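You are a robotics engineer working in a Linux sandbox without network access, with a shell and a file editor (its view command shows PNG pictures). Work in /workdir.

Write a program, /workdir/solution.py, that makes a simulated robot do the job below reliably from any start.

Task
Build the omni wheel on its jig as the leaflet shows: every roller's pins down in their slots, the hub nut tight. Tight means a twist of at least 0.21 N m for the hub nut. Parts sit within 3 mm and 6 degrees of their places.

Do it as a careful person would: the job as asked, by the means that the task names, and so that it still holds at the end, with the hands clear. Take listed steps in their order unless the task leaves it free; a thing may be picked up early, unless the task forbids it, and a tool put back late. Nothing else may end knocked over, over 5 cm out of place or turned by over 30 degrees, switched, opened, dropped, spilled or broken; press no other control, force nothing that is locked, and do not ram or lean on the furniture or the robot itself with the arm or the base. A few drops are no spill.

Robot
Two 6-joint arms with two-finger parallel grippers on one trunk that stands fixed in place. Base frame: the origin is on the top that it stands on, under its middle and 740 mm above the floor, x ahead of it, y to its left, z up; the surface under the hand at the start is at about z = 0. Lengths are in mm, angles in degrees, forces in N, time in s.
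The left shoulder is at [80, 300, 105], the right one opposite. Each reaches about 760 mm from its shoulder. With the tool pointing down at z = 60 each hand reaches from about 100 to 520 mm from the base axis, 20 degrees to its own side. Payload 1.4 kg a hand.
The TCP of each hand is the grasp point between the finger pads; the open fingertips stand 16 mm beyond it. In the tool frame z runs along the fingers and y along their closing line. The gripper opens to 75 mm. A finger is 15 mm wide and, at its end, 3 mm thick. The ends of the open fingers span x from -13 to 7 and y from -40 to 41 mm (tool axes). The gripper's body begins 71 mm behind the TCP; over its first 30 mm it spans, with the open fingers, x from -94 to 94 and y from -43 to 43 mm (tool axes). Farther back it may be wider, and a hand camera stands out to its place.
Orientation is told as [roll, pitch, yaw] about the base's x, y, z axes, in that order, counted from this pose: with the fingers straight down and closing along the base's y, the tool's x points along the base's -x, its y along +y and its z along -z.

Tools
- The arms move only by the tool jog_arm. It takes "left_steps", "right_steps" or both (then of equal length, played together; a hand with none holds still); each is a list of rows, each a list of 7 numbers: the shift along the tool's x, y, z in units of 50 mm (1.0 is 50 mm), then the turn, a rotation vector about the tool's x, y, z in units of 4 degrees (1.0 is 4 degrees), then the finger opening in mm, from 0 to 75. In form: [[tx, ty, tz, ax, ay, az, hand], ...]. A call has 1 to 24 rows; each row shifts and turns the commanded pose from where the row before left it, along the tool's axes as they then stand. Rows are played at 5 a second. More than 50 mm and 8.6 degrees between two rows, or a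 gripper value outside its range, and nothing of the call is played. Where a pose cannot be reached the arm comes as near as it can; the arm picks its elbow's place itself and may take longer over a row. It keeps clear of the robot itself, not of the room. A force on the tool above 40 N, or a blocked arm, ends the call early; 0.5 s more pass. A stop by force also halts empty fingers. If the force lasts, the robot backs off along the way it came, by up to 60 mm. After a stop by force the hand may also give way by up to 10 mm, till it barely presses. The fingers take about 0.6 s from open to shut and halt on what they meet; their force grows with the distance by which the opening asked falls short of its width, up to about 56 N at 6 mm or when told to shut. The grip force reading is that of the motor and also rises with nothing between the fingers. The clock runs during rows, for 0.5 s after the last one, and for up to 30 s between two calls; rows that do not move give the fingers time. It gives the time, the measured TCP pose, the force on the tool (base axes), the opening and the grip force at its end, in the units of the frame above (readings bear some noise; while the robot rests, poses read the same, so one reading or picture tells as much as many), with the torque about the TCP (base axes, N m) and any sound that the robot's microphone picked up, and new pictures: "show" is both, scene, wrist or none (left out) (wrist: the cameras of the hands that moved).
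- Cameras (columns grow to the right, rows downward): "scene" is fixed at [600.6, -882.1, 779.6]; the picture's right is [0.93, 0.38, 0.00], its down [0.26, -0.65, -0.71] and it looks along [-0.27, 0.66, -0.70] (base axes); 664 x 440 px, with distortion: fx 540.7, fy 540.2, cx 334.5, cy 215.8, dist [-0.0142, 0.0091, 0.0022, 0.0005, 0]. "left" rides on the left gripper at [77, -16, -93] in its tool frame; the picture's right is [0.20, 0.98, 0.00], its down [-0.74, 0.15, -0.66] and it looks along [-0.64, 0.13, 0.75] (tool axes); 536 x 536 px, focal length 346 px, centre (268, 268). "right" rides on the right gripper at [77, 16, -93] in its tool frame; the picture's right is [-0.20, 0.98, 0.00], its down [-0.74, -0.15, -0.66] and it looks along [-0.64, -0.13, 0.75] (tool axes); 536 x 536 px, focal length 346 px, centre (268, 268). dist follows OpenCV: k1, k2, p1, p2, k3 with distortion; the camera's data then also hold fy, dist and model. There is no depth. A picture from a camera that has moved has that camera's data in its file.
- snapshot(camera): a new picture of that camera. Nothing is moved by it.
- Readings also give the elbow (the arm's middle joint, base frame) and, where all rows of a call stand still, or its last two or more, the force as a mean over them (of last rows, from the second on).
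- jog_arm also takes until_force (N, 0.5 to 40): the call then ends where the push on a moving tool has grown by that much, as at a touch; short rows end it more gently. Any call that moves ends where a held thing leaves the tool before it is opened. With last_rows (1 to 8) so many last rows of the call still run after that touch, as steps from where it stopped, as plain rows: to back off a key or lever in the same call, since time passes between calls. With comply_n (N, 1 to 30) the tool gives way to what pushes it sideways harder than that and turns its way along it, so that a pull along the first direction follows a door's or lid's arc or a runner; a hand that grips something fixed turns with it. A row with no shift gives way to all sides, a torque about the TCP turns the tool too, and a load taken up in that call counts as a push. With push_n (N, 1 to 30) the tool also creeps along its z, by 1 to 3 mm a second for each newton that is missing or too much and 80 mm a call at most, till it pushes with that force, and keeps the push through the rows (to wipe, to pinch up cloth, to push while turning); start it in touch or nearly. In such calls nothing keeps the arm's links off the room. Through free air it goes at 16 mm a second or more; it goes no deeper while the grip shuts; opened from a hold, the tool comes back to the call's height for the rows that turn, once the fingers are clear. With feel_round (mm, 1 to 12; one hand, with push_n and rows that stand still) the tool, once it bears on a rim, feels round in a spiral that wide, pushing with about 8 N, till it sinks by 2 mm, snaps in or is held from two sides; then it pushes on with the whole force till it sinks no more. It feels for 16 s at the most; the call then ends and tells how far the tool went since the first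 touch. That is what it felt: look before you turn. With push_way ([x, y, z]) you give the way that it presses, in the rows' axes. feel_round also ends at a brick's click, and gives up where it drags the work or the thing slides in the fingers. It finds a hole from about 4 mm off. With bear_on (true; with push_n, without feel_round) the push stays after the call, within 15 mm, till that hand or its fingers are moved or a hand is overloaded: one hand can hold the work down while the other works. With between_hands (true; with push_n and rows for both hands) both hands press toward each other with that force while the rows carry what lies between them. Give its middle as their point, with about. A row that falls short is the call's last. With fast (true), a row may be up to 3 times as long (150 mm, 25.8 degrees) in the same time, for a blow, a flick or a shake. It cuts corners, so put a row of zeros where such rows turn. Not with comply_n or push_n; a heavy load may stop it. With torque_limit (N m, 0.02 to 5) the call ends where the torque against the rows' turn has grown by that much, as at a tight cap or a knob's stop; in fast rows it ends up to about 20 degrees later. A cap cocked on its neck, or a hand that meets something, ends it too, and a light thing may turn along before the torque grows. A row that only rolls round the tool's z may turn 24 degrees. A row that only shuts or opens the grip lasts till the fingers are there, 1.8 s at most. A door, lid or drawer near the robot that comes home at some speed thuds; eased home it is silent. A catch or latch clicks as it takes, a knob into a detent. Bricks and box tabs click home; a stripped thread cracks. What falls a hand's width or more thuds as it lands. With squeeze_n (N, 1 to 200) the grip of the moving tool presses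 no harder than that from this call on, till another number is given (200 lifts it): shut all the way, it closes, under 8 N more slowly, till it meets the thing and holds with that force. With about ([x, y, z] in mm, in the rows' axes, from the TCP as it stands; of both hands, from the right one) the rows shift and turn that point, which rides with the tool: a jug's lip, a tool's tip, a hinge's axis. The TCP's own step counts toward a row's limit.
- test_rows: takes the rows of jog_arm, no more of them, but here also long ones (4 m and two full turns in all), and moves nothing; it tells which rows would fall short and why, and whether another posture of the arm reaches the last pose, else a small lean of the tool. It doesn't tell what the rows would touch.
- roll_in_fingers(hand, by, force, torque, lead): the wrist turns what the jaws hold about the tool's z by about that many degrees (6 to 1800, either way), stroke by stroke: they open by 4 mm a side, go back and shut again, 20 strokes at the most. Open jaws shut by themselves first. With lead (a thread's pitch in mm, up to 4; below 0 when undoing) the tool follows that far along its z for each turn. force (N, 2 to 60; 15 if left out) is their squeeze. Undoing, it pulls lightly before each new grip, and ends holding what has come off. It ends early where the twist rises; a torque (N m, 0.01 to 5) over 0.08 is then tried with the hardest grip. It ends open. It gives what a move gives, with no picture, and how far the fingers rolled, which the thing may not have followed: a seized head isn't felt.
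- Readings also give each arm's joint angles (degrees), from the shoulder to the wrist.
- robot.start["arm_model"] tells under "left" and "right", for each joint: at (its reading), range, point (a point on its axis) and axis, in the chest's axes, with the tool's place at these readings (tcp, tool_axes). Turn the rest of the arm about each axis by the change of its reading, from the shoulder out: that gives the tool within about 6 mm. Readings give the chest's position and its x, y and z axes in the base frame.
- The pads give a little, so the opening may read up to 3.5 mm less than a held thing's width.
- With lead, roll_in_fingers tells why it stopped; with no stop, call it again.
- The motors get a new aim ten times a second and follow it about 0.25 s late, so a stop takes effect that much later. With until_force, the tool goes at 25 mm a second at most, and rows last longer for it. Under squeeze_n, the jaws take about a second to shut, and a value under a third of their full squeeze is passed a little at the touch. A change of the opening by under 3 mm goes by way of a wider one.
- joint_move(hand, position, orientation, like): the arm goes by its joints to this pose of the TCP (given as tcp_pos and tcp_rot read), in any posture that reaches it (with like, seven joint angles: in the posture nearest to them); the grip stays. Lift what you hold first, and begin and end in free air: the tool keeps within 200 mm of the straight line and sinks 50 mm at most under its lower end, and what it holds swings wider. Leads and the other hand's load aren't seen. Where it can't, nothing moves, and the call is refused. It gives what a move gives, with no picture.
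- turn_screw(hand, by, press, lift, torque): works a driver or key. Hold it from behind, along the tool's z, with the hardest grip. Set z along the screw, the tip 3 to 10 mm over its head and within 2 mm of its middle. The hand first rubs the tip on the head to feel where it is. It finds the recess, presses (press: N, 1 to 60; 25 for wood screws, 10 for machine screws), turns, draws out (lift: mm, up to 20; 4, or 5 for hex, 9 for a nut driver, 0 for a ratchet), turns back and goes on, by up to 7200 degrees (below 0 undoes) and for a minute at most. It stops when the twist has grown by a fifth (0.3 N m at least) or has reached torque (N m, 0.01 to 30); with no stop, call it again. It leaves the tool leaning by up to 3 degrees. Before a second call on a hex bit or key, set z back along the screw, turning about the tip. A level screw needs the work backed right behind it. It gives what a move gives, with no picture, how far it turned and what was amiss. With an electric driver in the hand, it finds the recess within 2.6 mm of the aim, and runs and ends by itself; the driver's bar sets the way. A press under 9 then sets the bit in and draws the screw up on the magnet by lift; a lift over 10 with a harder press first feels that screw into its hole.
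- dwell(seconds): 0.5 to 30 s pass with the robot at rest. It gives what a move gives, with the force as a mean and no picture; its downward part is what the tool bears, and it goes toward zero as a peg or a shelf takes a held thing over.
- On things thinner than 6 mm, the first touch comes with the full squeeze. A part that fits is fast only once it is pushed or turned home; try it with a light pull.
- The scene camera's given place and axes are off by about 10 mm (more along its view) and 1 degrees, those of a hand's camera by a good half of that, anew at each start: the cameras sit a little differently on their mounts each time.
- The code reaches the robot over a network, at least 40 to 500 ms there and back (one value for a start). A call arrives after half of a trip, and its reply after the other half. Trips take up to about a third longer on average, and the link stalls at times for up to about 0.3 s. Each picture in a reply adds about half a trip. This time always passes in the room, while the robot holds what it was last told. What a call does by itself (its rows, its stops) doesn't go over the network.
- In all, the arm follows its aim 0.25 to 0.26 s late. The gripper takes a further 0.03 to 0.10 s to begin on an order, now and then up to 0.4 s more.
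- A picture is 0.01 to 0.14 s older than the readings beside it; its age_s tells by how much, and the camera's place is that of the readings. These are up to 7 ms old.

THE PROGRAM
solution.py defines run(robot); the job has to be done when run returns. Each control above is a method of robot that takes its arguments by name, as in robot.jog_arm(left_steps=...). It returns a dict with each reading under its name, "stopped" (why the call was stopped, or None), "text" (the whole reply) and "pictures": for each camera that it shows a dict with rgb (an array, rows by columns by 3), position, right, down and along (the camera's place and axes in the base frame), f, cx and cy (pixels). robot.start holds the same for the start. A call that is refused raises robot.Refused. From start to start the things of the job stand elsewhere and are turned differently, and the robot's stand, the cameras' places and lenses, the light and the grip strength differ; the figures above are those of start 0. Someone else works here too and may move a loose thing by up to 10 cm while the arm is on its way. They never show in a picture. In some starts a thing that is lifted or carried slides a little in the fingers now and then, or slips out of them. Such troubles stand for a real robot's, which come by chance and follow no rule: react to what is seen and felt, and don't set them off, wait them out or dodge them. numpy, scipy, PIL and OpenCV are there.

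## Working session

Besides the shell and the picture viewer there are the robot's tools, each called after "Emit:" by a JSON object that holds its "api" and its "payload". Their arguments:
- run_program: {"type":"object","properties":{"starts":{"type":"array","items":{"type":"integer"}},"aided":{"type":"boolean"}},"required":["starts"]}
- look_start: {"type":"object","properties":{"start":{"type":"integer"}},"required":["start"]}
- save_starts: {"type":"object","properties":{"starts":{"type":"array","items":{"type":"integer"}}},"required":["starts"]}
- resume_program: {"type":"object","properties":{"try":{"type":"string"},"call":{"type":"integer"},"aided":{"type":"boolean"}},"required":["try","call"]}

Start 0 reads:
time: 0.0
left_tcp_pos: [304.3, 295.7, 128.2]
left_tcp_rot: [-0.5, 0.4, 0.0]
left_wrist_force: [-0.3, -0.1, 0.3]
left_torque: [0.01, -0.06, -0.02]
left_opening: 74.8
left_finger_force: 0.0
left_joint angles: [0.6, 3.8, 0.0, 100.0, 76.6, 89.5, 0.5]
left_elbow: [98.4, 299.1, 369.8]
right_tcp_pos: [396.5, -295.3, 124.4]
right_tcp_rot: [0.4, 1.1, 0.0]
right_wrist_force: [-0.3, 0.4, -0.6]
right_torque: [0.0, -0.01, -0.01]
right_opening: 74.8
right_finger_force: 0.0
right_joint angles: [0.5, 25.5, 0.0, 73.6, 82.0, 89.6, 0.6]
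right_elbow: [190.4, -299.4, 343.8]
chest position: [0.0, -0.2, 105.1]
chest axes: [[1.0, 0.0, 0.0], [0.0, 1.0, 0.0], [0.0, 0.0, 1.0]]
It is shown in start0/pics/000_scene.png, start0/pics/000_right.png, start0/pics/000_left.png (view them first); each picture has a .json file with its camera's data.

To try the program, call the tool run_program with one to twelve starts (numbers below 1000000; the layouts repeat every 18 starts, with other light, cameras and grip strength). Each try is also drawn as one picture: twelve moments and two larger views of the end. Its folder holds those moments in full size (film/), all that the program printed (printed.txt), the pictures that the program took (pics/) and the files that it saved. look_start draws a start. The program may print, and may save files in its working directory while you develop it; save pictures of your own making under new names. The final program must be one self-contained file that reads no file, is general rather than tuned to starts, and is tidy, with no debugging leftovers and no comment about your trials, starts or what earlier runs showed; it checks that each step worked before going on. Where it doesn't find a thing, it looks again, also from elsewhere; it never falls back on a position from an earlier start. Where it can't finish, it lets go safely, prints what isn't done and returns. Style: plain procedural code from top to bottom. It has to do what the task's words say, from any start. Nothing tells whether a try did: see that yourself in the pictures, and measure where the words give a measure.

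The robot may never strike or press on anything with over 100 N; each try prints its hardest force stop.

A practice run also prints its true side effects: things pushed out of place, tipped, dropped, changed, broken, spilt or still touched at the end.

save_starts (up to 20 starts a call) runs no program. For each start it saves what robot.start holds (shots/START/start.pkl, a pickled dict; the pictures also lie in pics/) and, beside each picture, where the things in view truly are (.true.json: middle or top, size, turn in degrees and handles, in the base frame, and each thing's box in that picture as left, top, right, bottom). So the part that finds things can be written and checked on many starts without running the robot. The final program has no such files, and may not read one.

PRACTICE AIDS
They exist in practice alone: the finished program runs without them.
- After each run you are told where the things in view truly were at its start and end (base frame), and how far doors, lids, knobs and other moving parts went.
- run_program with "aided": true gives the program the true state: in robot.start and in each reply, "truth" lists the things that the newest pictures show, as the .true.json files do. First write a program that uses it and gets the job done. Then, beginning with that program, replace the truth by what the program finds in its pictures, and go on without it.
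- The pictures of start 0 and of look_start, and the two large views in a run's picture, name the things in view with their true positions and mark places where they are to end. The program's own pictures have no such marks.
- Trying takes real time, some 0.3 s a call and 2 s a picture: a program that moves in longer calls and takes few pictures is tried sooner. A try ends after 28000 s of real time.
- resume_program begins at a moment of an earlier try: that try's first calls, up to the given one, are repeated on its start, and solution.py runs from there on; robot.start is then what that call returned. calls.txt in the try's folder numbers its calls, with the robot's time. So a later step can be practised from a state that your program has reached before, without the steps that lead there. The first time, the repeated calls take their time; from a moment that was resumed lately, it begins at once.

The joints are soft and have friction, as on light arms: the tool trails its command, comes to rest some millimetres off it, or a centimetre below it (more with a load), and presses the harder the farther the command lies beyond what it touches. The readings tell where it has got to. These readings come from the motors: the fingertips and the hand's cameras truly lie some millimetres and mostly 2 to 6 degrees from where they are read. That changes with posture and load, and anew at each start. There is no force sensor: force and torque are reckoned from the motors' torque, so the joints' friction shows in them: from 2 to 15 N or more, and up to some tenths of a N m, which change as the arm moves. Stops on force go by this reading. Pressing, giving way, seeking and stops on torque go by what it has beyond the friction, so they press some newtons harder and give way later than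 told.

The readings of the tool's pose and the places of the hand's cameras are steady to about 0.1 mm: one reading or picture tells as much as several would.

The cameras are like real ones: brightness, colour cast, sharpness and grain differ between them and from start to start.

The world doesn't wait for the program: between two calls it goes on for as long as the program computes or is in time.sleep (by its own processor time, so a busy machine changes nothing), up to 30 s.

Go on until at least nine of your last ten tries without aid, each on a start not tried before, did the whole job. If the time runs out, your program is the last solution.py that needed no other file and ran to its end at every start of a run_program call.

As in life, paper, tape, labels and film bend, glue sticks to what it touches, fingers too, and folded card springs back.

```bash
cd /workdir; ls -laR . | head -50; cat start0/pics/*.json; nproc; free -g; python3 -c "import cv2, scipy, numpy; print(cv2.__version__, scipy.__version__, numpy.__version__)"; pip list 2>/dev/null
```

```text
.:
total 16
drwxr-xr-x  4 agent agent 4096 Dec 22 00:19 .
drwxr-xr-x 22 root  root  4096 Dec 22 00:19 ..
drwxr-xr-x  2 agent agent 4096 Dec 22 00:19 pics
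drwxr-xr-x  3 agent agent 4096 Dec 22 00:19 start0

./pics:
total 8
drwxr-xr-x 2 agent agent 4096 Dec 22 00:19 .
drwxr-xr-x 4 agent agent 4096 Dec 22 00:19 ..

./start0:
total 12
drwxr-xr-x 3 agent agent 4096 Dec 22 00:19 .
drwxr-xr-x 4 agent agent 4096 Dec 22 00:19 ..
drwxr-xr-x 2 agent agent 4096 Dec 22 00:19 pics

./start0/pics:
total 1008
drwxr-xr-x 2 agent agent   4096 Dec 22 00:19 .
drwxr-xr-x 3 agent agent   4096 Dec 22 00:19 ..
-rw-r--r-- 1 agent agent    196 Jan  1  1970 000_left.json
-rw-r--r-- 1 agent agent 282655 Jan  1  1970 000_left.png
-rw-r--r-- 1 agent agent    194 Jan  1  1970 000_right.json
-rw-r--r-- 1 agent agent 327653 Jan  1  1970 000_right.png
-rw-r--r-- 1 agent agent    272 Jan  1  1970 000_scene.json
-rw-r--r-- 1 agent agent 397289 Jan  1  1970 000_scene.png
{"position": [227.0, 280.9, 222.3], "right": [-0.2028, 0.9792, -0.0067], "down": [0.7441, 0.1585, 0.6489], "along": [0.6364, 0.1266, -0.7608], "f": 345.6, "cx": 268.0, "cy": 268.0, "age_s": 0.105}{"position": [319.6, -279.1, 219.8], "right": [0.203, 0.9792, 0.002], "down": [0.7522, -0.1572, 0.6399], "along": [0.627, -0.1284, -0.7685], "f": 345.6, "cx": 268.0, "cy": 268.0, "age_s": 0.103}{"position": [600.6, -882.1, 779.6], "right": [0.9267, 0.3758, 0.0], "down": [0.2642, -0.6515, -0.7111], "along": [-0.2673, 0.659, -0.7031], "f": 540.7, "cx": 334.5, "cy": 215.8, "fy": 540.2, "dist": [-0.0142, 0.0091, 0.0022, 0.0005, 0], "model": "radial", "age_s": 0.084}2
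               total        used        free      shared  buff/cache   available
Mem:               3           0           3           0           0           3
Swap:              0           0           0
4.12.0 1.16.1 2.3.5
```

View /workdir/start0/pics/000_scene.png

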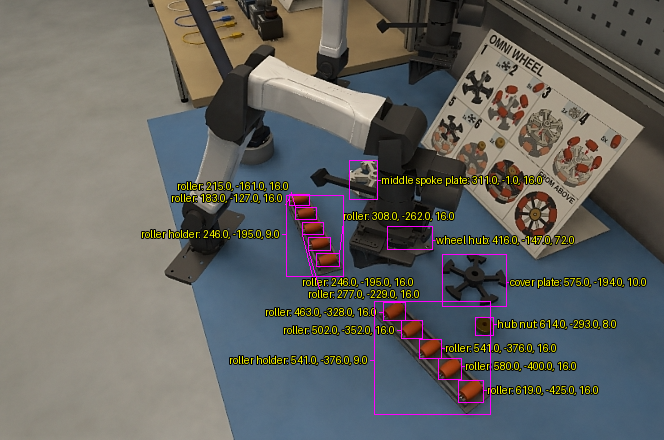

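View /workdir/start0/pics/000_right.png

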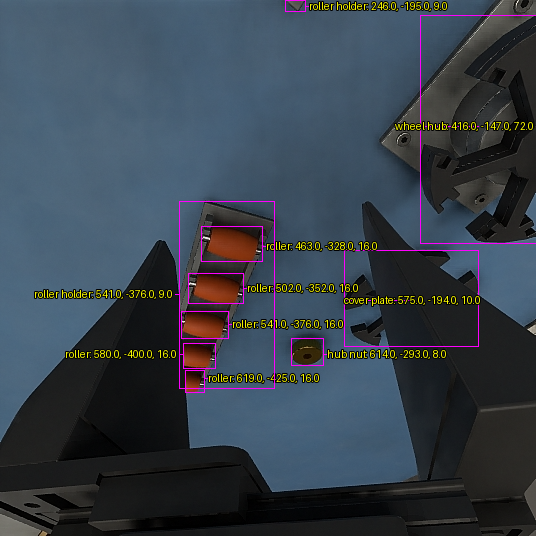

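View /workdir/start0/pics/000_left.png

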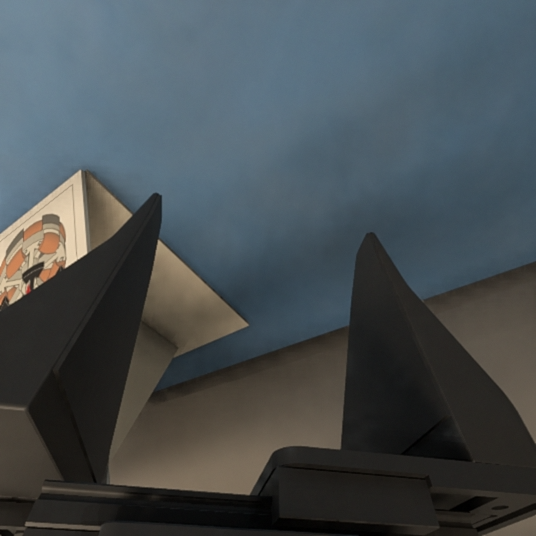

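Emit:
{"api": "save_starts", "payload": {"starts": [0,1,2,3,4,5,6,7,8,9,10,11,12,13,14,15,16,17]}}

```text
shots/0: start.pkl, pics/000_scene.true.json, pics/000_right.true.json, pics/000_left.true.json
shots/1: start.pkl, pics/000_scene.true.json, pics/000_right.true.json, pics/000_left.true.json
shots/2: start.pkl, pics/000_scene.true.json, pics/000_right.true.json, pics/000_left.true.json
shots/3: start.pkl, pics/000_scene.true.json, pics/000_right.true.json, pics/000_left.true.json
shots/4: start.pkl, pics/000_scene.true.json, pics/000_right.true.json, pics/000_left.true.json
shots/5: start.pkl, pics/000_scene.true.json, pics/000_right.true.json, pics/000_left.true.json
shots/6: start.pkl, pics/000_scene.true.json, pics/000_right.true.json, pics/000_left.true.json
shots/7: start.pkl, pics/000_scene.true.json, pics/000_right.true.json, pics/000_left.true.json
shots/8: start.pkl, pics/000_scene.true.json, pics/000_right.true.json, pics/000_left.true.json
shots/9: start.pkl, pics/000_scene.true.json, pics/000_right.true.json, pics/000_left.true.json
shots/10: start.pkl, pics/000_scene.true.json, pics/000_right.true.json, pics/000_left.true.json
shots/11: start.pkl, pics/000_scene.true.json, pics/000_right.true.json, pics/000_left.true.json
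shots/12: start.pkl, pics/000_scene.true.json, pics/000_right.true.json, pics/000_left.true.json
shots/13: start.pkl, pics/000_scene.true.json, pics/000_right.true.json, pics/000_left.true.json
shots/14: start.pkl, pics/000_scene.true.json, pics/000_right.true.json, pics/000_left.true.json
shots/15: start.pkl, pics/000_scene.true.json, pics/000_right.true.json, pics/000_left.true.json
shots/16: start.pkl, pics/000_scene.true.json, pics/000_right.true.json, pics/000_left.true.json
shots/17: start.pkl, pics/000_scene.true.json, pics/000_right.true.json, pics/000_left.true.json
```

```bash
cd /workdir; ls -R shots/0; cat shots/0/pics/000_scene.true.json; python3 -c "
import pickle
d=pickle.load(open('shots/0/start.pkl','rb'))
for k,v in d.items():
    if k=='pictures':
        for c,p in v.items(): print(c,{a:(b if a!='rgb' else b.shape) for a,b in p.items()})
    else: print(k,repr(v))
"
```

```text
shots/0:
pics
start.pkl

shots/0/pics:
000_left.json
000_left.png
000_left.true.json
000_right.json
000_right.png
000_right.true.json
000_scene.json
000_scene.png
000_scene.true.json
{"time_s": 0.0, "things": [{"name": "middle spoke plate", "centre": [311.0, -1.0, 16.0], "size": [118.0, 117.0, 32.0], "yaw": 127.0, "tilt": 0, "foot_top_z": [0.0, 32.0], "box": [349, 160, 377, 199]}, {"name": "cover plate", "centre": [575.0, -194.0, 10.0], "size": [115.0, 117.0, 20.0], "yaw": -48.0, "tilt": 0, "foot_top_z": [0.0, 20.0], "box": [442, 254, 506, 306]}, {"name": "roller", "centre": [183.0, -127.0, 16.0], "size": [22.0, 22.0, 44.0], "yaw": -47.0, "tilt": 90, "foot_top_z": [5.0, 27.0], "box": [289, 194, 309, 205]}, {"name": "roller", "centre": [215.0, -161.0, 16.0], "size": [22.0, 22.0, 44.0], "yaw": -47.0, "tilt": 90, "foot_top_z": [5.0, 27.0], "box": [295, 207, 316, 219]}, {"name":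 "roller", "centre": [246.0, -195.0, 16.0], "size": [22.0, 22.0, 44.0], "yaw": -47.0, "tilt": 90, "foot_top_z": [5.0, 27.0], "box": [302, 222, 323, 234]}, {"name": "roller", "centre": [277.0, -229.0, 16.0], "size": [22.0, 22.0, 44.0], "yaw": -47.0, "tilt": 90, "foot_top_z": [5.0, 27.0], "box": [308, 237, 330, 250]}, {"name": "roller", "centre": [308.0, -262.0, 16.0], "size": [22.0, 22.0, 44.0], "yaw": -47.0, "tilt": 90, "foot_top_z": [5.0, 27.0], "box": [316, 253, 339, 266]}, {"name": "roller", "centre": [463.0, -328.0, 16.0], "size": [22.0, 22.0, 44.0], "yaw": -32.0, "tilt": 90, "foot_top_z": [5.0, 27.0], "box": [383, 302, 405, 320]}, {"name": "roller", "centre": [502.0, -352.0, 16.0], "size": [22.0, 22.0, 44.0], "yaw": -32.0, "tilt": 90, "foot_top_z": [5.0, 27.0], "box": [401, 320, 422, 338]}, {"name": "roller", "centre": [541.0, -376.0, 16.0], "size": [22.0, 22.0, 44.0], "yaw": -32.0, "tilt": 90, "foot_top_z": [5.0, 27.0], "box": [419, 339, 441, 358]}, {"name": "roller", "centre": [580.0, -400.0, 16.0], "size": [22.0, 22.0, 44.0], "yaw": -32.0, "tilt": 90, "foot_top_z": [5.0, 27.0], "box": [438, 358, 461, 379]}, {"name": "roller", "centre": [619.0, -425.0, 16.0], "size": [22.0, 22.0, 44.0], "yaw": -32.0, "tilt": 90, "foot_top_z": [5.0, 27.0], "box": [458, 380, 483, 402]}, {"name": "hub nut", "centre": [614.0, -293.0, 8.0], "size": [30.0, 30.0, 15.0], "yaw": 165.0, "tilt": 0, "foot_top_z": [0.0, 15.0], "box": [475, 317, 493, 335]}, {"name": "wheel hub", "centre": [416.0, -147.0, 72.0], "size": [115.0, 117.0, 88.0], "yaw": -45.0, "tilt": 0, "foot_top_z": [28.0, 116.0], "box": [387, 226, 432, 249]}, {"name": "roller holder", "centre": [541.0, -376.0, 9.0], "size": [224.0, 52.0, 18.0], "yaw": -32.0, "tilt": 0, "foot_top_z": [0.0, 18.0], "box": [374, 301, 490, 414]}, {"name":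 "roller holder", "centre": [246.0, -195.0, 9.0], "size": [224.0, 52.0, 18.0], "yaw": -47.0, "tilt": 0, "foot_top_z": [0.0, 18.0], "box": [286, 195, 343, 276]}]}stopped None
text 'time: 0.0\nleft_tcp_pos: [304.3, 295.7, 128.2]\nleft_tcp_rot: [-0.5, 0.4, 0.0]\nleft_wrist_force: [-0.3, -0.1, 0.3]\nleft_torque: [0.01, -0.06, -0.02]\nleft_opening: 74.8\nleft_finger_force: 0.0\nleft_joint angles: [0.6, 3.8, 0.0, 100.0, 76.6, 89.5, 0.5]\nleft_elbow: [98.4, 299.1, 369.8]\nright_tcp_pos: [396.5, -295.3, 124.4]\nright_tcp_rot: [0.4, 1.1, 0.0]\nright_wrist_force: [-0.3, 0.4, -0.6]\nright_torque: [0.0, -0.01, -0.01]\nright_opening: 74.8\nright_finger_force: 0.0\nright_joint angles: [0.5, 25.5, 0.0, 73.6, 82.0, 89.6, 0.6]\nright_elbow: [190.4, -299.4, 343.8]\nchest position: [0.0, -0.2, 105.1]\nchest axes: [[1.0, 0.0, 0.0], [0.0, 1.0, 0.0], [0.0, 0.0, 1.0]]'
time 0.0
left_tcp_pos [304.3, 295.7, 128.2]
left_tcp_rot [-0.5, 0.4, 0.0]
left_wrist_force [-0.3, -0.1, 0.3]
left_torque [0.01, -0.06, -0.02]
left_opening 74.8
left_finger_force 0.0
left_joint angles [0.6, 3.8, 0.0, 100.0, 76.6, 89.5, 0.5]
left_elbow [98.4, 299.1, 369.8]
right_tcp_pos [396.5, -295.3, 124.4]
right_tcp_rot [0.4, 1.1, 0.0]
right_wrist_force [-0.3, 0.4, -0.6]
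right_torque [0.0, -0.01, -0.01]
right_opening 74.8
right_finger_force 0.0
right_joint angles [0.5, 25.5, 0.0, 73.6, 82.0, 89.6, 0.6]
right_elbow [190.4, -299.4, 343.8]
chest position [0.0, -0.2, 105.1]
chest axes [[1.0, 0.0, 0.0], [0.0, 1.0, 0.0], [0.0, 0.0, 1.0]]
scene {'position': array([ 600.6, -882.1,  779.6]), 'right': array([0.9267, 0.3758, 0.    ]), 'down': array([ 0.2642, -0.6515, -0.7111]), 'along': array([-0.2673,  0.659 , -0.7031]), 'f': 540.7, 'cx': 334.5, 'cy': 215.8, 'fy': 540.2, 'dist': array([-0.0142,  0.0091,  0.0022,  0.0005,  0.    ]), 'model': 'radial', 'age_s': 0.084, 'rgb': (440, 664, 3)}
right {'position': array([ 319.6, -279.1,  219.8]), 'right': array([0.203 , 0.9792, 0.002 ]), 'down': array([ 0.7522, -0.1572,  0.6399]), 'along': array([ 0.627 , -0.1284, -0.7685]), 'f': 345.6, 'cx': 268.0, 'cy': 268.0, 'age_s': 0.103, 'rgb': (536, 536, 3)}
left {'position': array([227. , 280.9, 222.3]), 'right': array([-0.2028,  0.9792, -0.0067]), 'down': array([0.7441, 0.1585, 0.6489]), 'along': array([ 0.6364,  0.1266, -0.7608]), 'f': 345.6, 'cx': 268.0, 'cy': 268.0, 'age_s': 0.105, 'rgb': (536, 536, 3)}
arm_model {'left': {'at': [0.56, 3.82, 0.0, 100.0, 76.57, 89.52, 0.52], 'range': [[-148.0, 173.0], [-88.0, 118.0], [0.0, 0.0], [2.0, 175.0], [-88.0, 88.0], [2.0, 178.0], [-118.0, 118.0]], 'point': [[60.0, 300.0, -40.9], [80.0, 299.8, 0.0], [80.0, 299.8, 0.0], [97.6, 299.6, 263.4], [349.8, 297.1, 263.2], [388.8, 296.8, 188.9], [349.1, 296.9, 153.9]], 'axis': [[0.0, 0.0, -1.0], [0.0098, 1.0, 0.0], [0.0, 0.0, 0.0], [0.0098, 1.0, 0.0], [0.0098, 1.0, 0.0], [0.9999, -0.0098, -0.007], [0.0071, 0.0083, 0.9999]], 'slides': [False, False, False, False, False, False, False], 'tcp': [304.1, 295.8, 23.2], 'tool_axes': [[-1.0, 0.0007, 0.007], [0.0007, 1.0, -0.0083], [-0.0071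, -0.0083, -0.9999]]}, 'right': {'at': [0.53, 25.5, 0.0, 73.61, 81.99, 89.62, 0.56], 'range': [[-148.0, 173.0], [-88.0, 118.0], [0.0, 0.0], [2.0, 175.0], [-88.0, 88.0], [2.0, 178.0], [-118.0, 118.0]], 'point': [[60.0, -300.0, -40.9], [80.0, -299.8, 0.0], [80.0, -299.8, 0.0], [193.6, -298.7, 238.3], [445.0, -296.4, 258.8], [483.1, -296.1, 184.0], [442.9, -296.2, 149.5]], 'axis': [[0.0, 0.0, 1.0], [-0.0092, 1.0, 0.0], [0.0, 0.0, 0.0], [-0.0092, 1.0, 0.0], [-0.0092, 1.0, 0.0], [-0.9998, -0.0092, 0.0192], [-0.0192, 0.0064, -0.9998]], 'slides': [False, False, False, False, False, False, False], 'tcp': [396.4, -295.4, 19.4], 'tool_axes': [[-0.9998, 0.0006, 0.0192], [0.0007, 1.0, 0.0064], [-0.0192, 0.0064, -0.9998]]}}
```

```bash
cd /workdir; mkdir -p w; python3 -c "
import cv2,numpy as np
for g in range(3):
    ims=[cv2.imread(f'shots/{i}/pics/000_scene.png') for i in range(g*6,g*6+6)]
    print([i.shape for i in ims])
    ims=[cv2.resize(i,(664,440)) for i in ims]
    for k,i in enumerate(ims): cv2.putText(i,str(g*6+k),(5,25),0,1,(0,255,255),2)
    cv2.imwrite(f'w/m{g}.png',np.vstack([np.hstack(ims[r*2:r*2+2]) for r in range(3)]))
"
```

```text
[(440, 664, 3), (440, 664, 3), (440, 664, 3), (440, 664, 3), (440, 664, 3), (440, 664, 3)]
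[(440, 664, 3), (440, 664, 3), (440, 664, 3), (440, 664, 3), (440, 664, 3), (440, 664, 3)]
[(440, 664, 3), (440, 664, 3), (440, 664, 3), (440, 664, 3), (440, 664, 3), (440, 664, 3)]
```

View /workdir/w/m0.png

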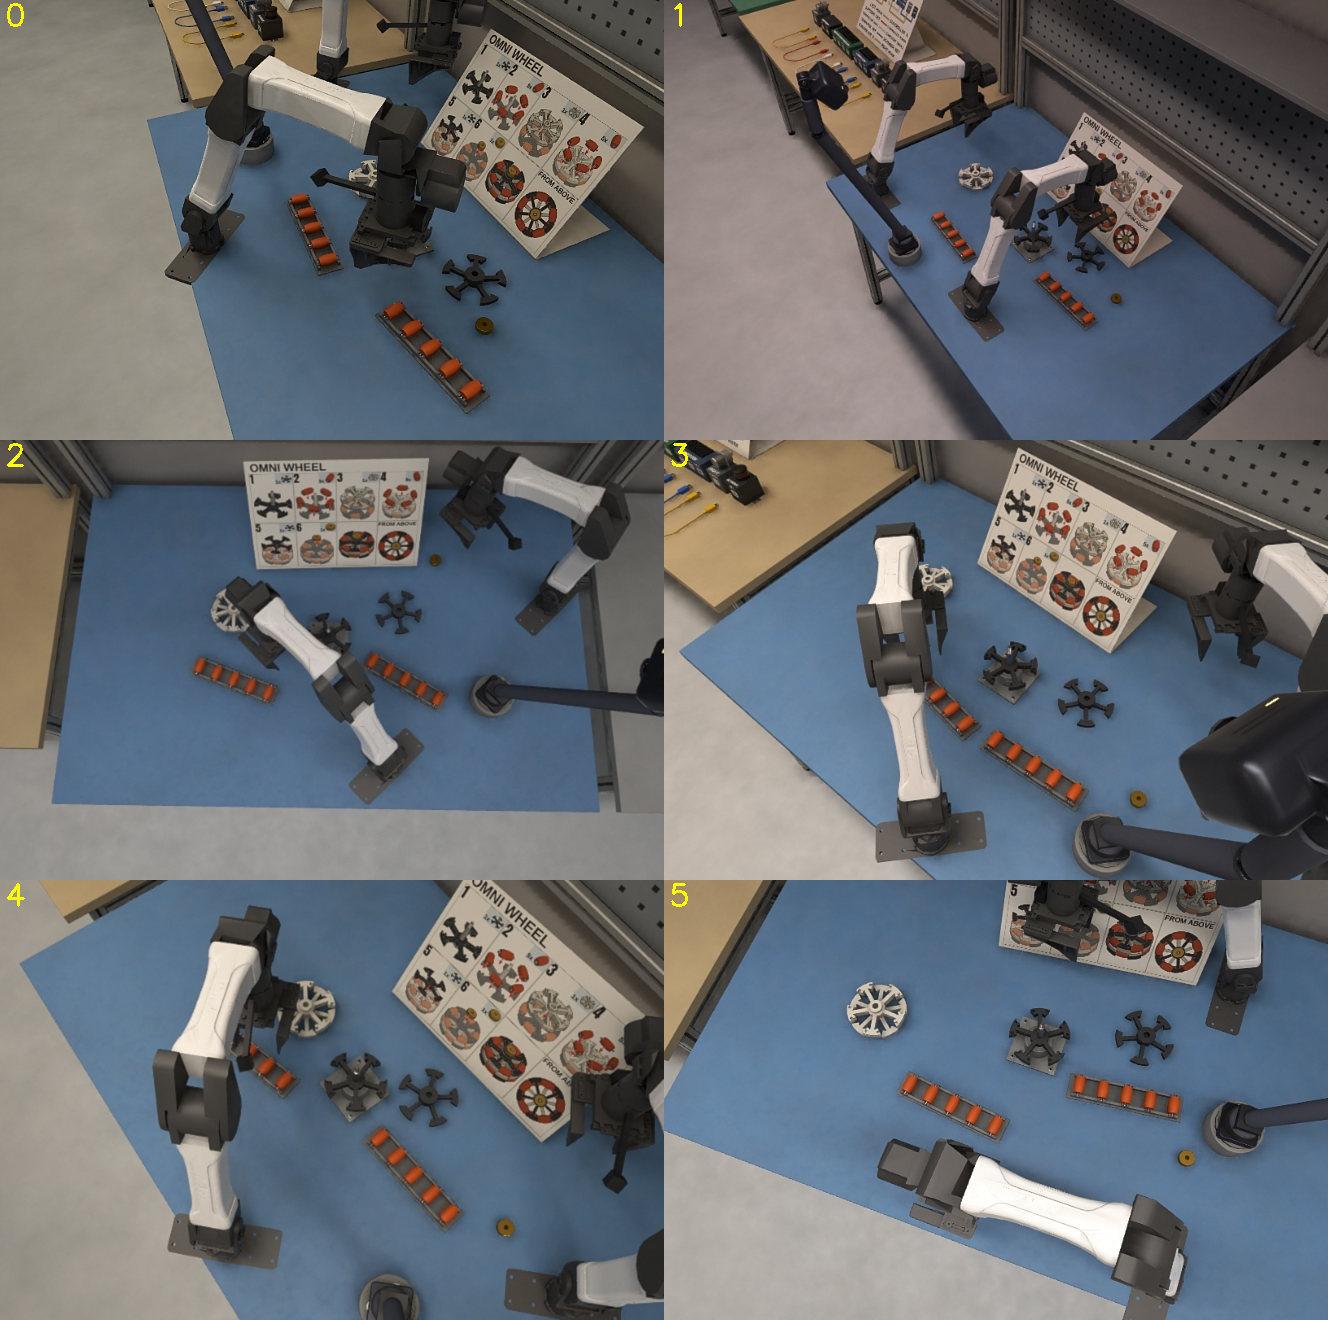

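View /workdir/w/m1.png

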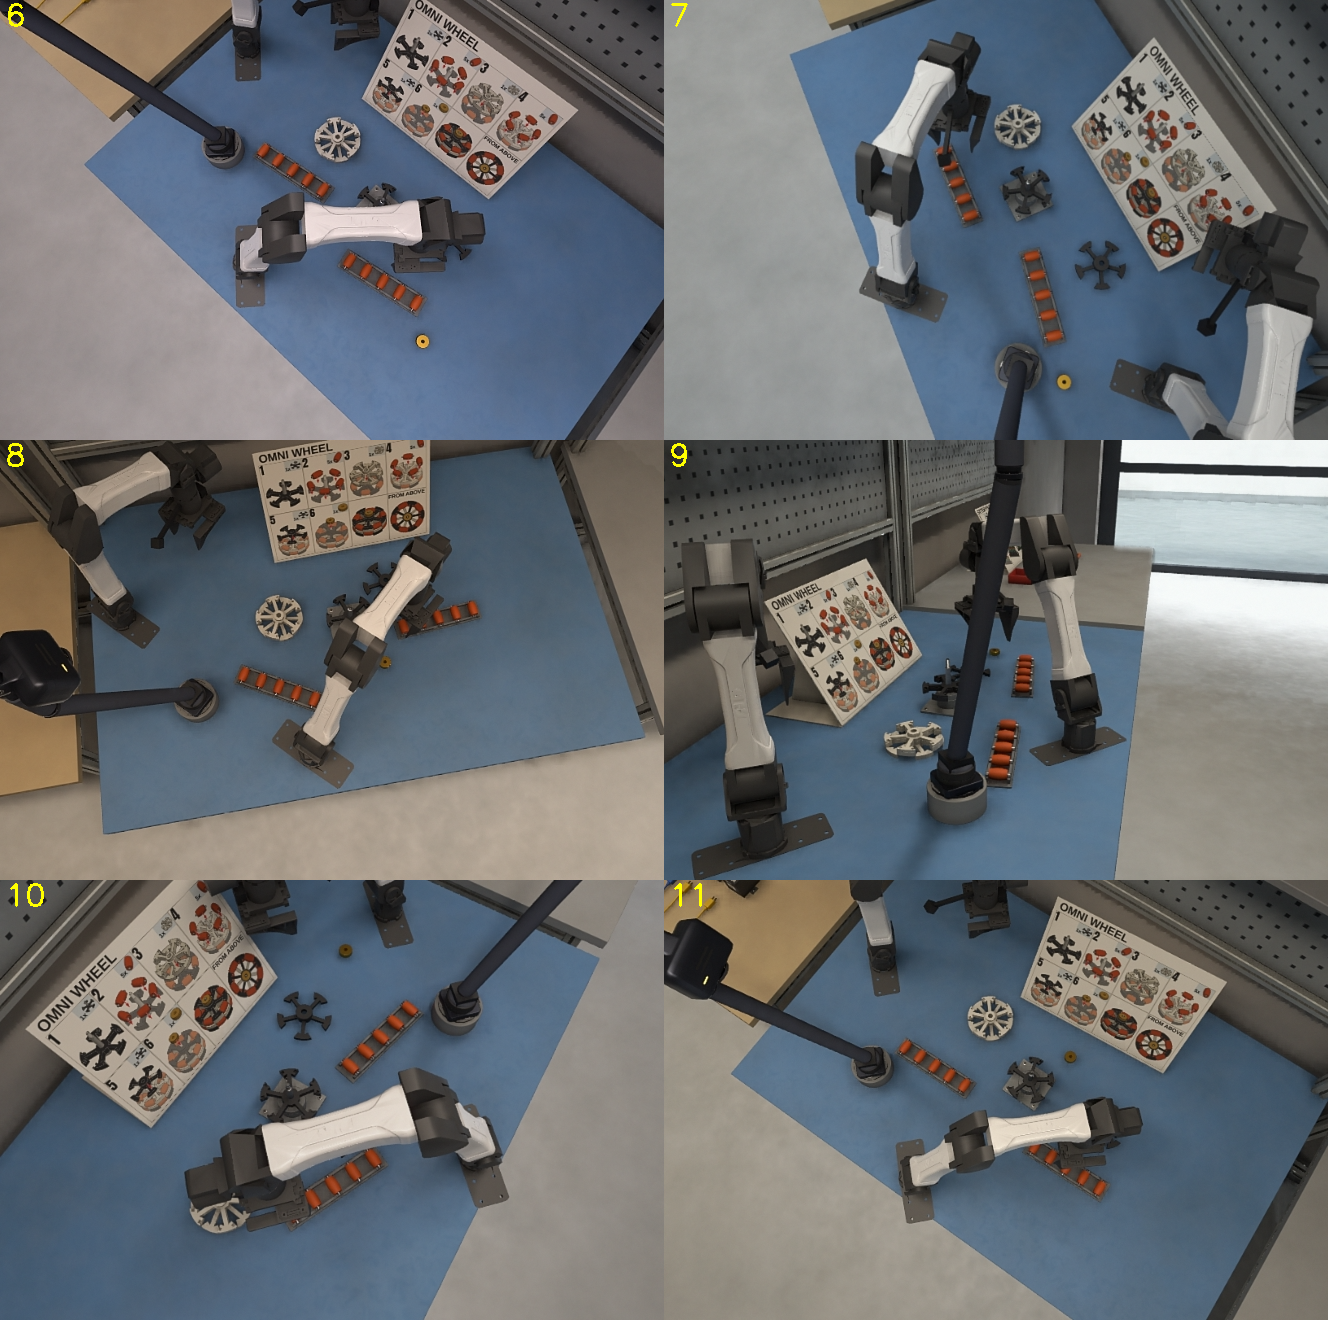

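View /workdir/w/m2.png

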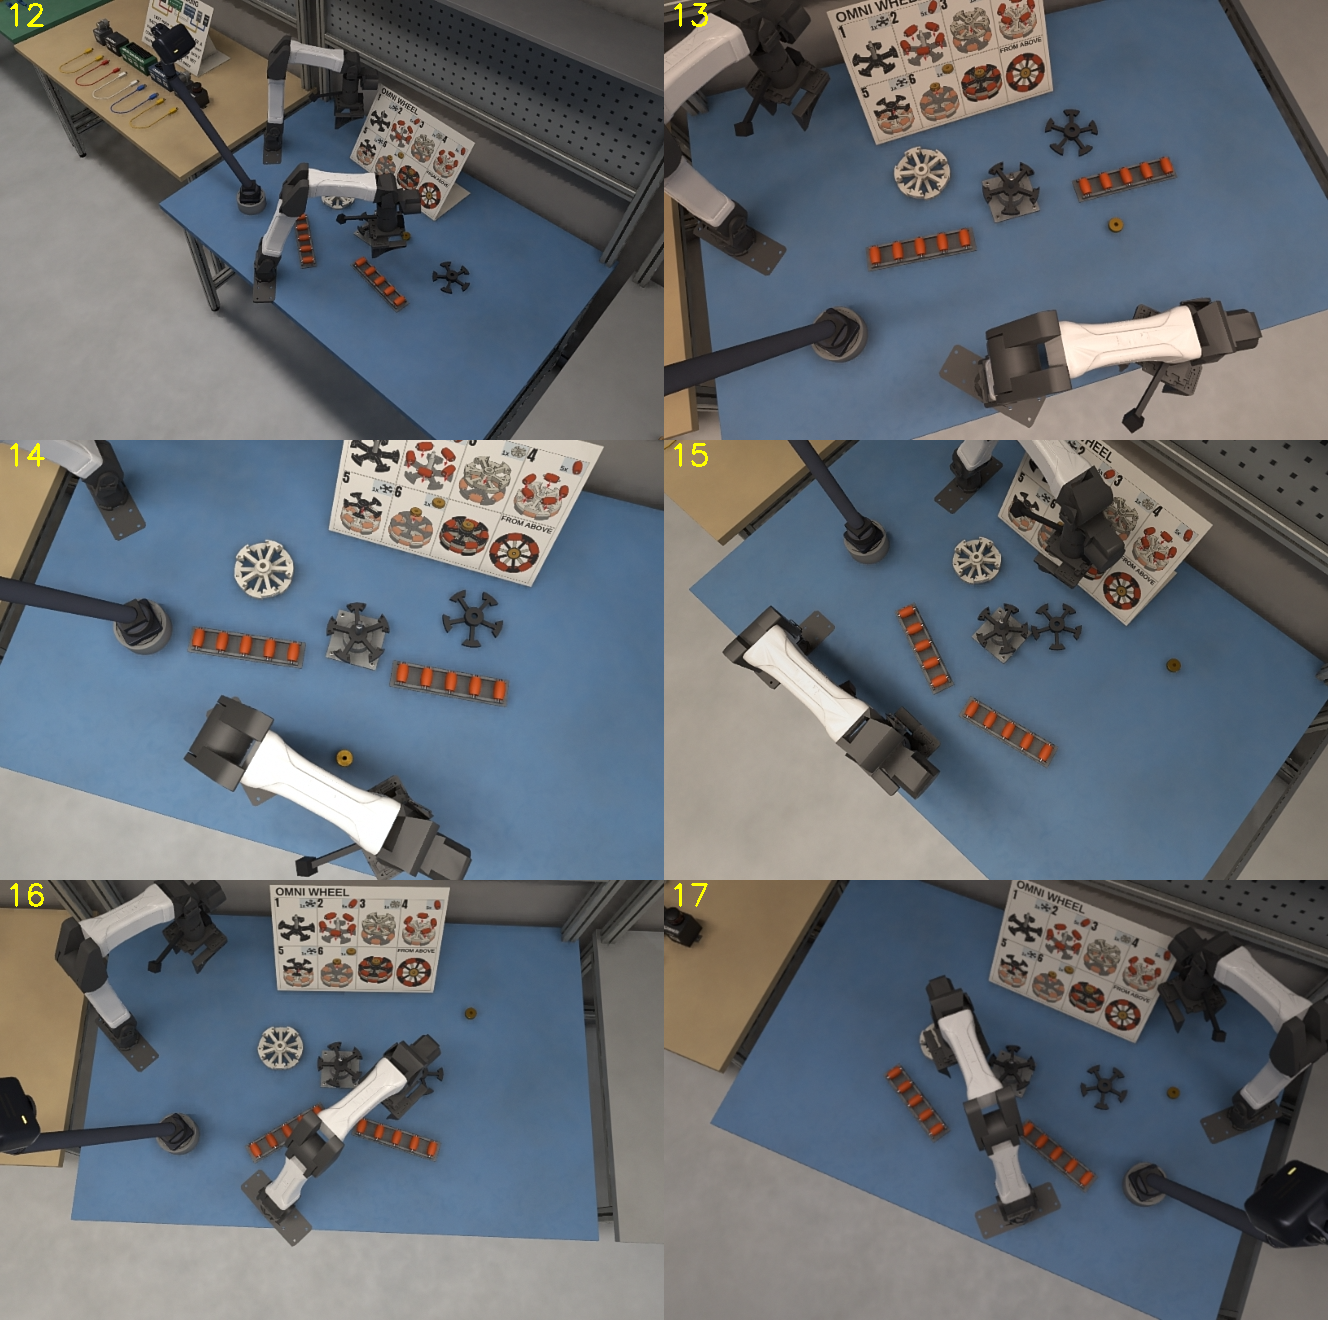

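```bash
cd /workdir; cat > w/tab.py <<'E'
import json,pickle,numpy as np,sys,glob,os
for i in sorted(int(os.path.basename(p)) for p in glob.glob('shots/*')):
    T={}
    for c in ['scene','left','right']:
        for t in json.load(open(f'shots/{i}/pics/000_{c}.true.json'))['things']:
            T[(t['name'],tuple(t['centre']))]=t
    d=pickle.load(open(f'shots/{i}/start.pkl','rb'))
    print('---',i,'L',d['left_tcp_pos'],d['left_tcp_rot'],'R',d['right_tcp_pos'],d['right_tcp_rot'],'f',d['pictures']['left']['f'],d['pictures']['left']['rgb'].shape, 'cam',d['pictures']['scene']['position'])
    print('   ',' | '.join(f"{k[0].split()[-2][:4] if len(k[0].split())>1 else ''}{k[0].split()[-1][:4]} {int(k[1][0])},{int(k[1][1])},{int(k[1][2])} y{int(t['yaw'])}" for k,t in sorted(T.items()) if k[0]!='roller'), 'nroll',sum(k[0]=='roller' for k in T), set(tuple(t['size']) for t in T.values()) if i<3 else '')
E
python3 w/tab.py
python3 -c "
import cv2,numpy as np
a=cv2.imread('shots/0/pics/000_scene.png')[20:270,410:660]
b=cv2.imread('shots/4/pics/000_scene.png')[0:270,380:650]
cv2.imwrite('w/a.png',np.hstack([cv2.resize(a,(900,900),interpolation=cv2.INTER_CUBIC),cv2.resize(b,(900,900),interpolation=cv2.INTER_CUBIC)]))"
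```

```text
--- 0 L [304.3, 295.7, 128.2] [-0.5, 0.4, 0.0] R [396.5, -295.3, 124.4] [0.4, 1.1, 0.0] f 345.6 (536, 536, 3) cam [ 600.6 -882.1  779.6]
    coveplat 575,-194,10 y-48 | hubnut 614,-293,8 y165 | spokplat 311,-1,16 y127 | rollhold 246,-195,9 y-47 | rollhold 541,-376,9 y-32 | wheehub 416,-147,72 y-45 nroll 10 {(30.0, 30.0, 15.0), (115.0, 117.0, 88.0), (118.0, 117.0, 32.0), (224.0, 52.0, 18.0), (115.0, 117.0, 20.0), (22.0, 22.0, 44.0)}
--- 1 L [395.9, 295.4, 125.0] [-0.4, 0.5, 0.2] R [392.9, -295.5, 127.8] [0.4, 1.6, 0.0] f 345.6 (536, 536, 3) cam [ -432.8 -1096.   1388.7]
    coveplat 449,-333,10 y-2 | hubnut 414,-501,8 y-162 | leaf 621,-227,133 y-90 | spokplat 366,158,16 y132 | rollhold 293,-416,9 y-86 | wheehub 340,-199,72 y-90 nroll 10 {(420.0, 193.0, 265.0), (30.0, 30.0, 15.0), (115.0, 117.0, 88.0), (118.0, 117.0, 32.0), (224.0, 52.0, 18.0), (115.0, 117.0, 20.0), (22.0, 22.0, 44.0)}
--- 2 L [397.4, 294.8, 110.1] [-0.5, 0.4, -0.1] R [295.7, -244.2, 127.6] [0.1, 1.0, 0.1] f 345.6 (536, 536, 3) cam [  73.9  463.8 1415.5]
    coveplat 315,1,10 y-1 | hubnut 345,-170,8 y57 | spokplat 606,301,16 y-8 | rollhold 177,121,9 y-165 | rollhold 471,423,9 y-156 | wheehub 383,185,72 y-135 nroll 10 {(30.0, 30.0, 15.0), (115.0, 117.0, 88.0), (118.0, 117.0, 32.0), (224.0, 52.0, 18.0), (115.0, 117.0, 20.0), (22.0, 22.0, 44.0)}
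--- 3 L [397.2, 295.4, 109.6] [-0.3, 0.4, 0.0] R [303.9, -296.1, 126.9] [0.5, 0.7, 0.3] f 345.6 (536, 536, 3) cam [-220.   198.9  940.2]
    coveplat 299,-38,10 y24 | hubnut 77,-89,8 y-26 | spokplat 674,277,16 y-129 | rollhold 165,96,9 y-133 | rollhold 346,272,9 y-145 | wheehub 383,114,72 y-135 nroll 10 
--- 4 L [397.5, 294.8, 117.9] [-0.5, 0.3, 0.1] R [304.8, -296.0, 126.7] [0.4, 0.6, 0.0] f 345.6 (536, 536, 3) cam [  29.    95.2 1029.7]
    coveplat 385,-28,10 y135 | hubnut 162,-191,8 y-25 | leaf 541,-153,133 y-131 | spokplat 533,236,16 y-132 | rollhold 418,330,9 y-121 | wheehub 383,114,72 y-135 nroll 10 
--- 5 L [392.3, 295.2, 122.2] [-0.5, 1.4, 0.0] R [387.4, -221.0, 124.6] [0.3, 0.9, 0.1] f 345.6 (536, 536, 3) cam [ 337.5  359.6 1017.8]
    coveplat 202,-130,10 y166 | hubnut 65,81,8 y48 | leaf 355,-348,133 y-173 | spokplat 729,2,16 y104 | rollhold 514,136,9 y174 | wheehub 401,-40,72 y180 nroll 10 
--- 6 L [298.6, 242.8, 125.7] [-0.5, 0.1, -0.2] R [393.3, -295.5, 127.8] [0.5, 1.4, 0.1] f 345.6 (536, 536, 3) cam [ 256.7 -441.8 1064.1]
    coveplat 553,-262,10 y21 | hubnut 458,-501,8 y125 | spokplat 291,9,16 y-48 | rollhold 173,-68,9 y-38 | rollhold 376,-359,9 y-36 | wheehub 381,-183,72 y-45 nroll 10 
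--- 7 L [396.1, 295.5, 137.8] [-0.5, 0.6, 0.0] R [306.9, -295.8, 179.6] [0.7, -28.9, -0.1] f 345.6 (536, 536, 3) cam [  -1.8   42.7 1037. ]
    coveplat 280,-105,10 y-159 | hubnut 6,-103,8 y21 | leaf 526,-152,133 y-134 | spokplat 549,195,16 y-116 | rollhold 353,283,9 y-138 | wheehub 383,114,72 y-135 nroll 10 
--- 8 L [297.9, 242.8, 122.6] [-0.6, 0.2, -0.1] R [398.3, -295.4, 128.7] [0.4, -0.2, 0.1] f 345.6 (536, 536, 3) cam [ -62.1 -460.9 1405.6]
    coveplat 527,-196,10 y144 | hubnut 344,-316,8 y124 | spokplat 288,-33,16 y55 | rollhold 141,-140,9 y-75 | rollhold 518,-362,9 y-40 | wheehub 381,-183,72 y-45 nroll 10 
--- 9 L [297.3, 243.7, 128.1] [-0.3, 0.4, 0.0] R [393.9, -295.4, 125.2] [0.4, 1.5, 0.0] f 345.6 (536, 536, 3) cam [-759.   341.7  609.4]
    coveplat 485,-267,10 y-45 | hubnut 568,-393,8 y131 | spokplat 224,-14,16 y70 | rollhold 104,-151,9 y-36 | rollhold 393,-379,9 y-35 | wheehub 345,-147,72 y-45 nroll 10 
--- 10 L [398.4, 295.5, 113.3] [-0.4, 0.0, 0.0] R [298.1, -243.1, 127.0] [0.4, 0.6, -0.1] f 345.6 (536, 536, 3) cam [ 383.3  477.  1007. ]
    coveplat 312,-81,10 y-72 | hubnut 185,-212,8 y151 | leaf 569,-120,133 y-139 | spokplat 553,268,16 y-124 | rollhold 344,293,9 y-161 | wheehub 383,114,72 y-135 nroll 10 
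--- 11 L [304.5, 296.4, 133.6] [-0.2, 0.3, 0.1] R [398.0, -295.7, 127.0] [0.5, 0.1, 0.9] f 345.6 (536, 536, 3) cam [ 241.9 -479.1 1387.5]
    coveplat 549,-252,10 y-8 | hubnut 500,-62,8 y-52 | spokplat 317,79,16 y-59 | rollhold 154,-25,9 y-44 | rollhold 430,-338,9 y-44 | wheehub 381,-112,72 y-45 nroll 10 
--- 12 L [305.4, 296.0, 127.5] [-0.4, 0.0, -0.1] R [396.0, -296.0, 129.3] [0.3, 1.0, -0.1] f 345.6 (536, 536, 3) cam [  272.3 -1356.9  1494.3]
    coveplat 642,-339,10 y173 | hubnut 519,-172,8 y-35 | spokplat 302,20,16 y-59 | rollhold 183,-170,9 y-82 | rollhold 416,-351,9 y-54 | wheehub 416,-147,72 y-45 nroll 10 
--- 13 L [303.9, 295.6, 138.9] [-0.4, 0.5, 0.1] R [186.2, -529.9, 124.0] [-0.3, 0.5, 0.0] f 345.6 (536, 536, 3) cam [  21.9 -342.1 1076.1]
    coveplat 616,-197,10 y-47 | hubnut 461,-373,8 y43 | leaf 602,100,133 y-42 | spokplat 370,41,16 y-19 | rollhold 225,-42,9 y-50 | rollhold 570,-346,9 y-46 nroll 10 
--- 14 L [305.2, 297.1, 136.7] [-0.2, -28.5, 0.3] R [160.6, -540.2, 123.8] [-0.3, 0.5, -0.1] f 345.6 (536, 536, 3) cam [ 165.7 -451.5 1080. ]
    coveplat 566,-294,10 y-54 | hubnut 212,-404,8 y154 | spokplat 257,-5,16 y-32 | rollhold 154,-127,9 y-38 | rollhold 456,-380,9 y-40 | wheehub 345,-218,72 y-45 nroll 10 
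--- 15 L [387.1, 221.5, 121.8] [-0.2, 0.4, 0.0] R [396.7, -295.2, 124.3] [0.4, 1.0, -0.1] f 345.6 (536, 536, 3) cam [ 632.3 -234.4 1061.1]
    coveplat 481,142,10 y95 | hubnut 742,240,8 y-52 | leaf 400,355,133 y-3 | spokplat 232,141,16 y35 | rollhold 284,-101,9 y-22 | wheehub 399,40,72 y0 nroll 10 
--- 16 L [304.3, 296.1, 127.9] [-0.4, 0.3, 0.1] R [396.8, -295.7, 124.3] [0.3, 1.0, -0.2] f 345.6 (536, 536, 3) cam [ 108.9 -446.6 1461.6]
    coveplat 565,-299,10 y-46 | hubnut 777,-272,8 y-158 | spokplat 341,-1,16 y-60 | rollhold 206,-180,9 y-12 | rollhold 397,-378,9 y-61 | wheehub 416,-147,72 y-45 nroll 10 
--- 17 L [396.7, 295.8, 130.9] [-0.4, 0.4, 0.1] R [297.8, -243.0, 128.1] [0.5, 0.5, 0.1] f 345.6 (536, 536, 3) cam [ -62.8  379.1 1403.4]
    coveplat 259,-18,10 y148 | hubnut 179,-171,8 y-97 | spokplat 528,313,16 y59 | rollhold 148,163,9 y-153 | rollhold 404,433,9 y-165 | wheehub 383,185,72 y-135 nroll 10 
```

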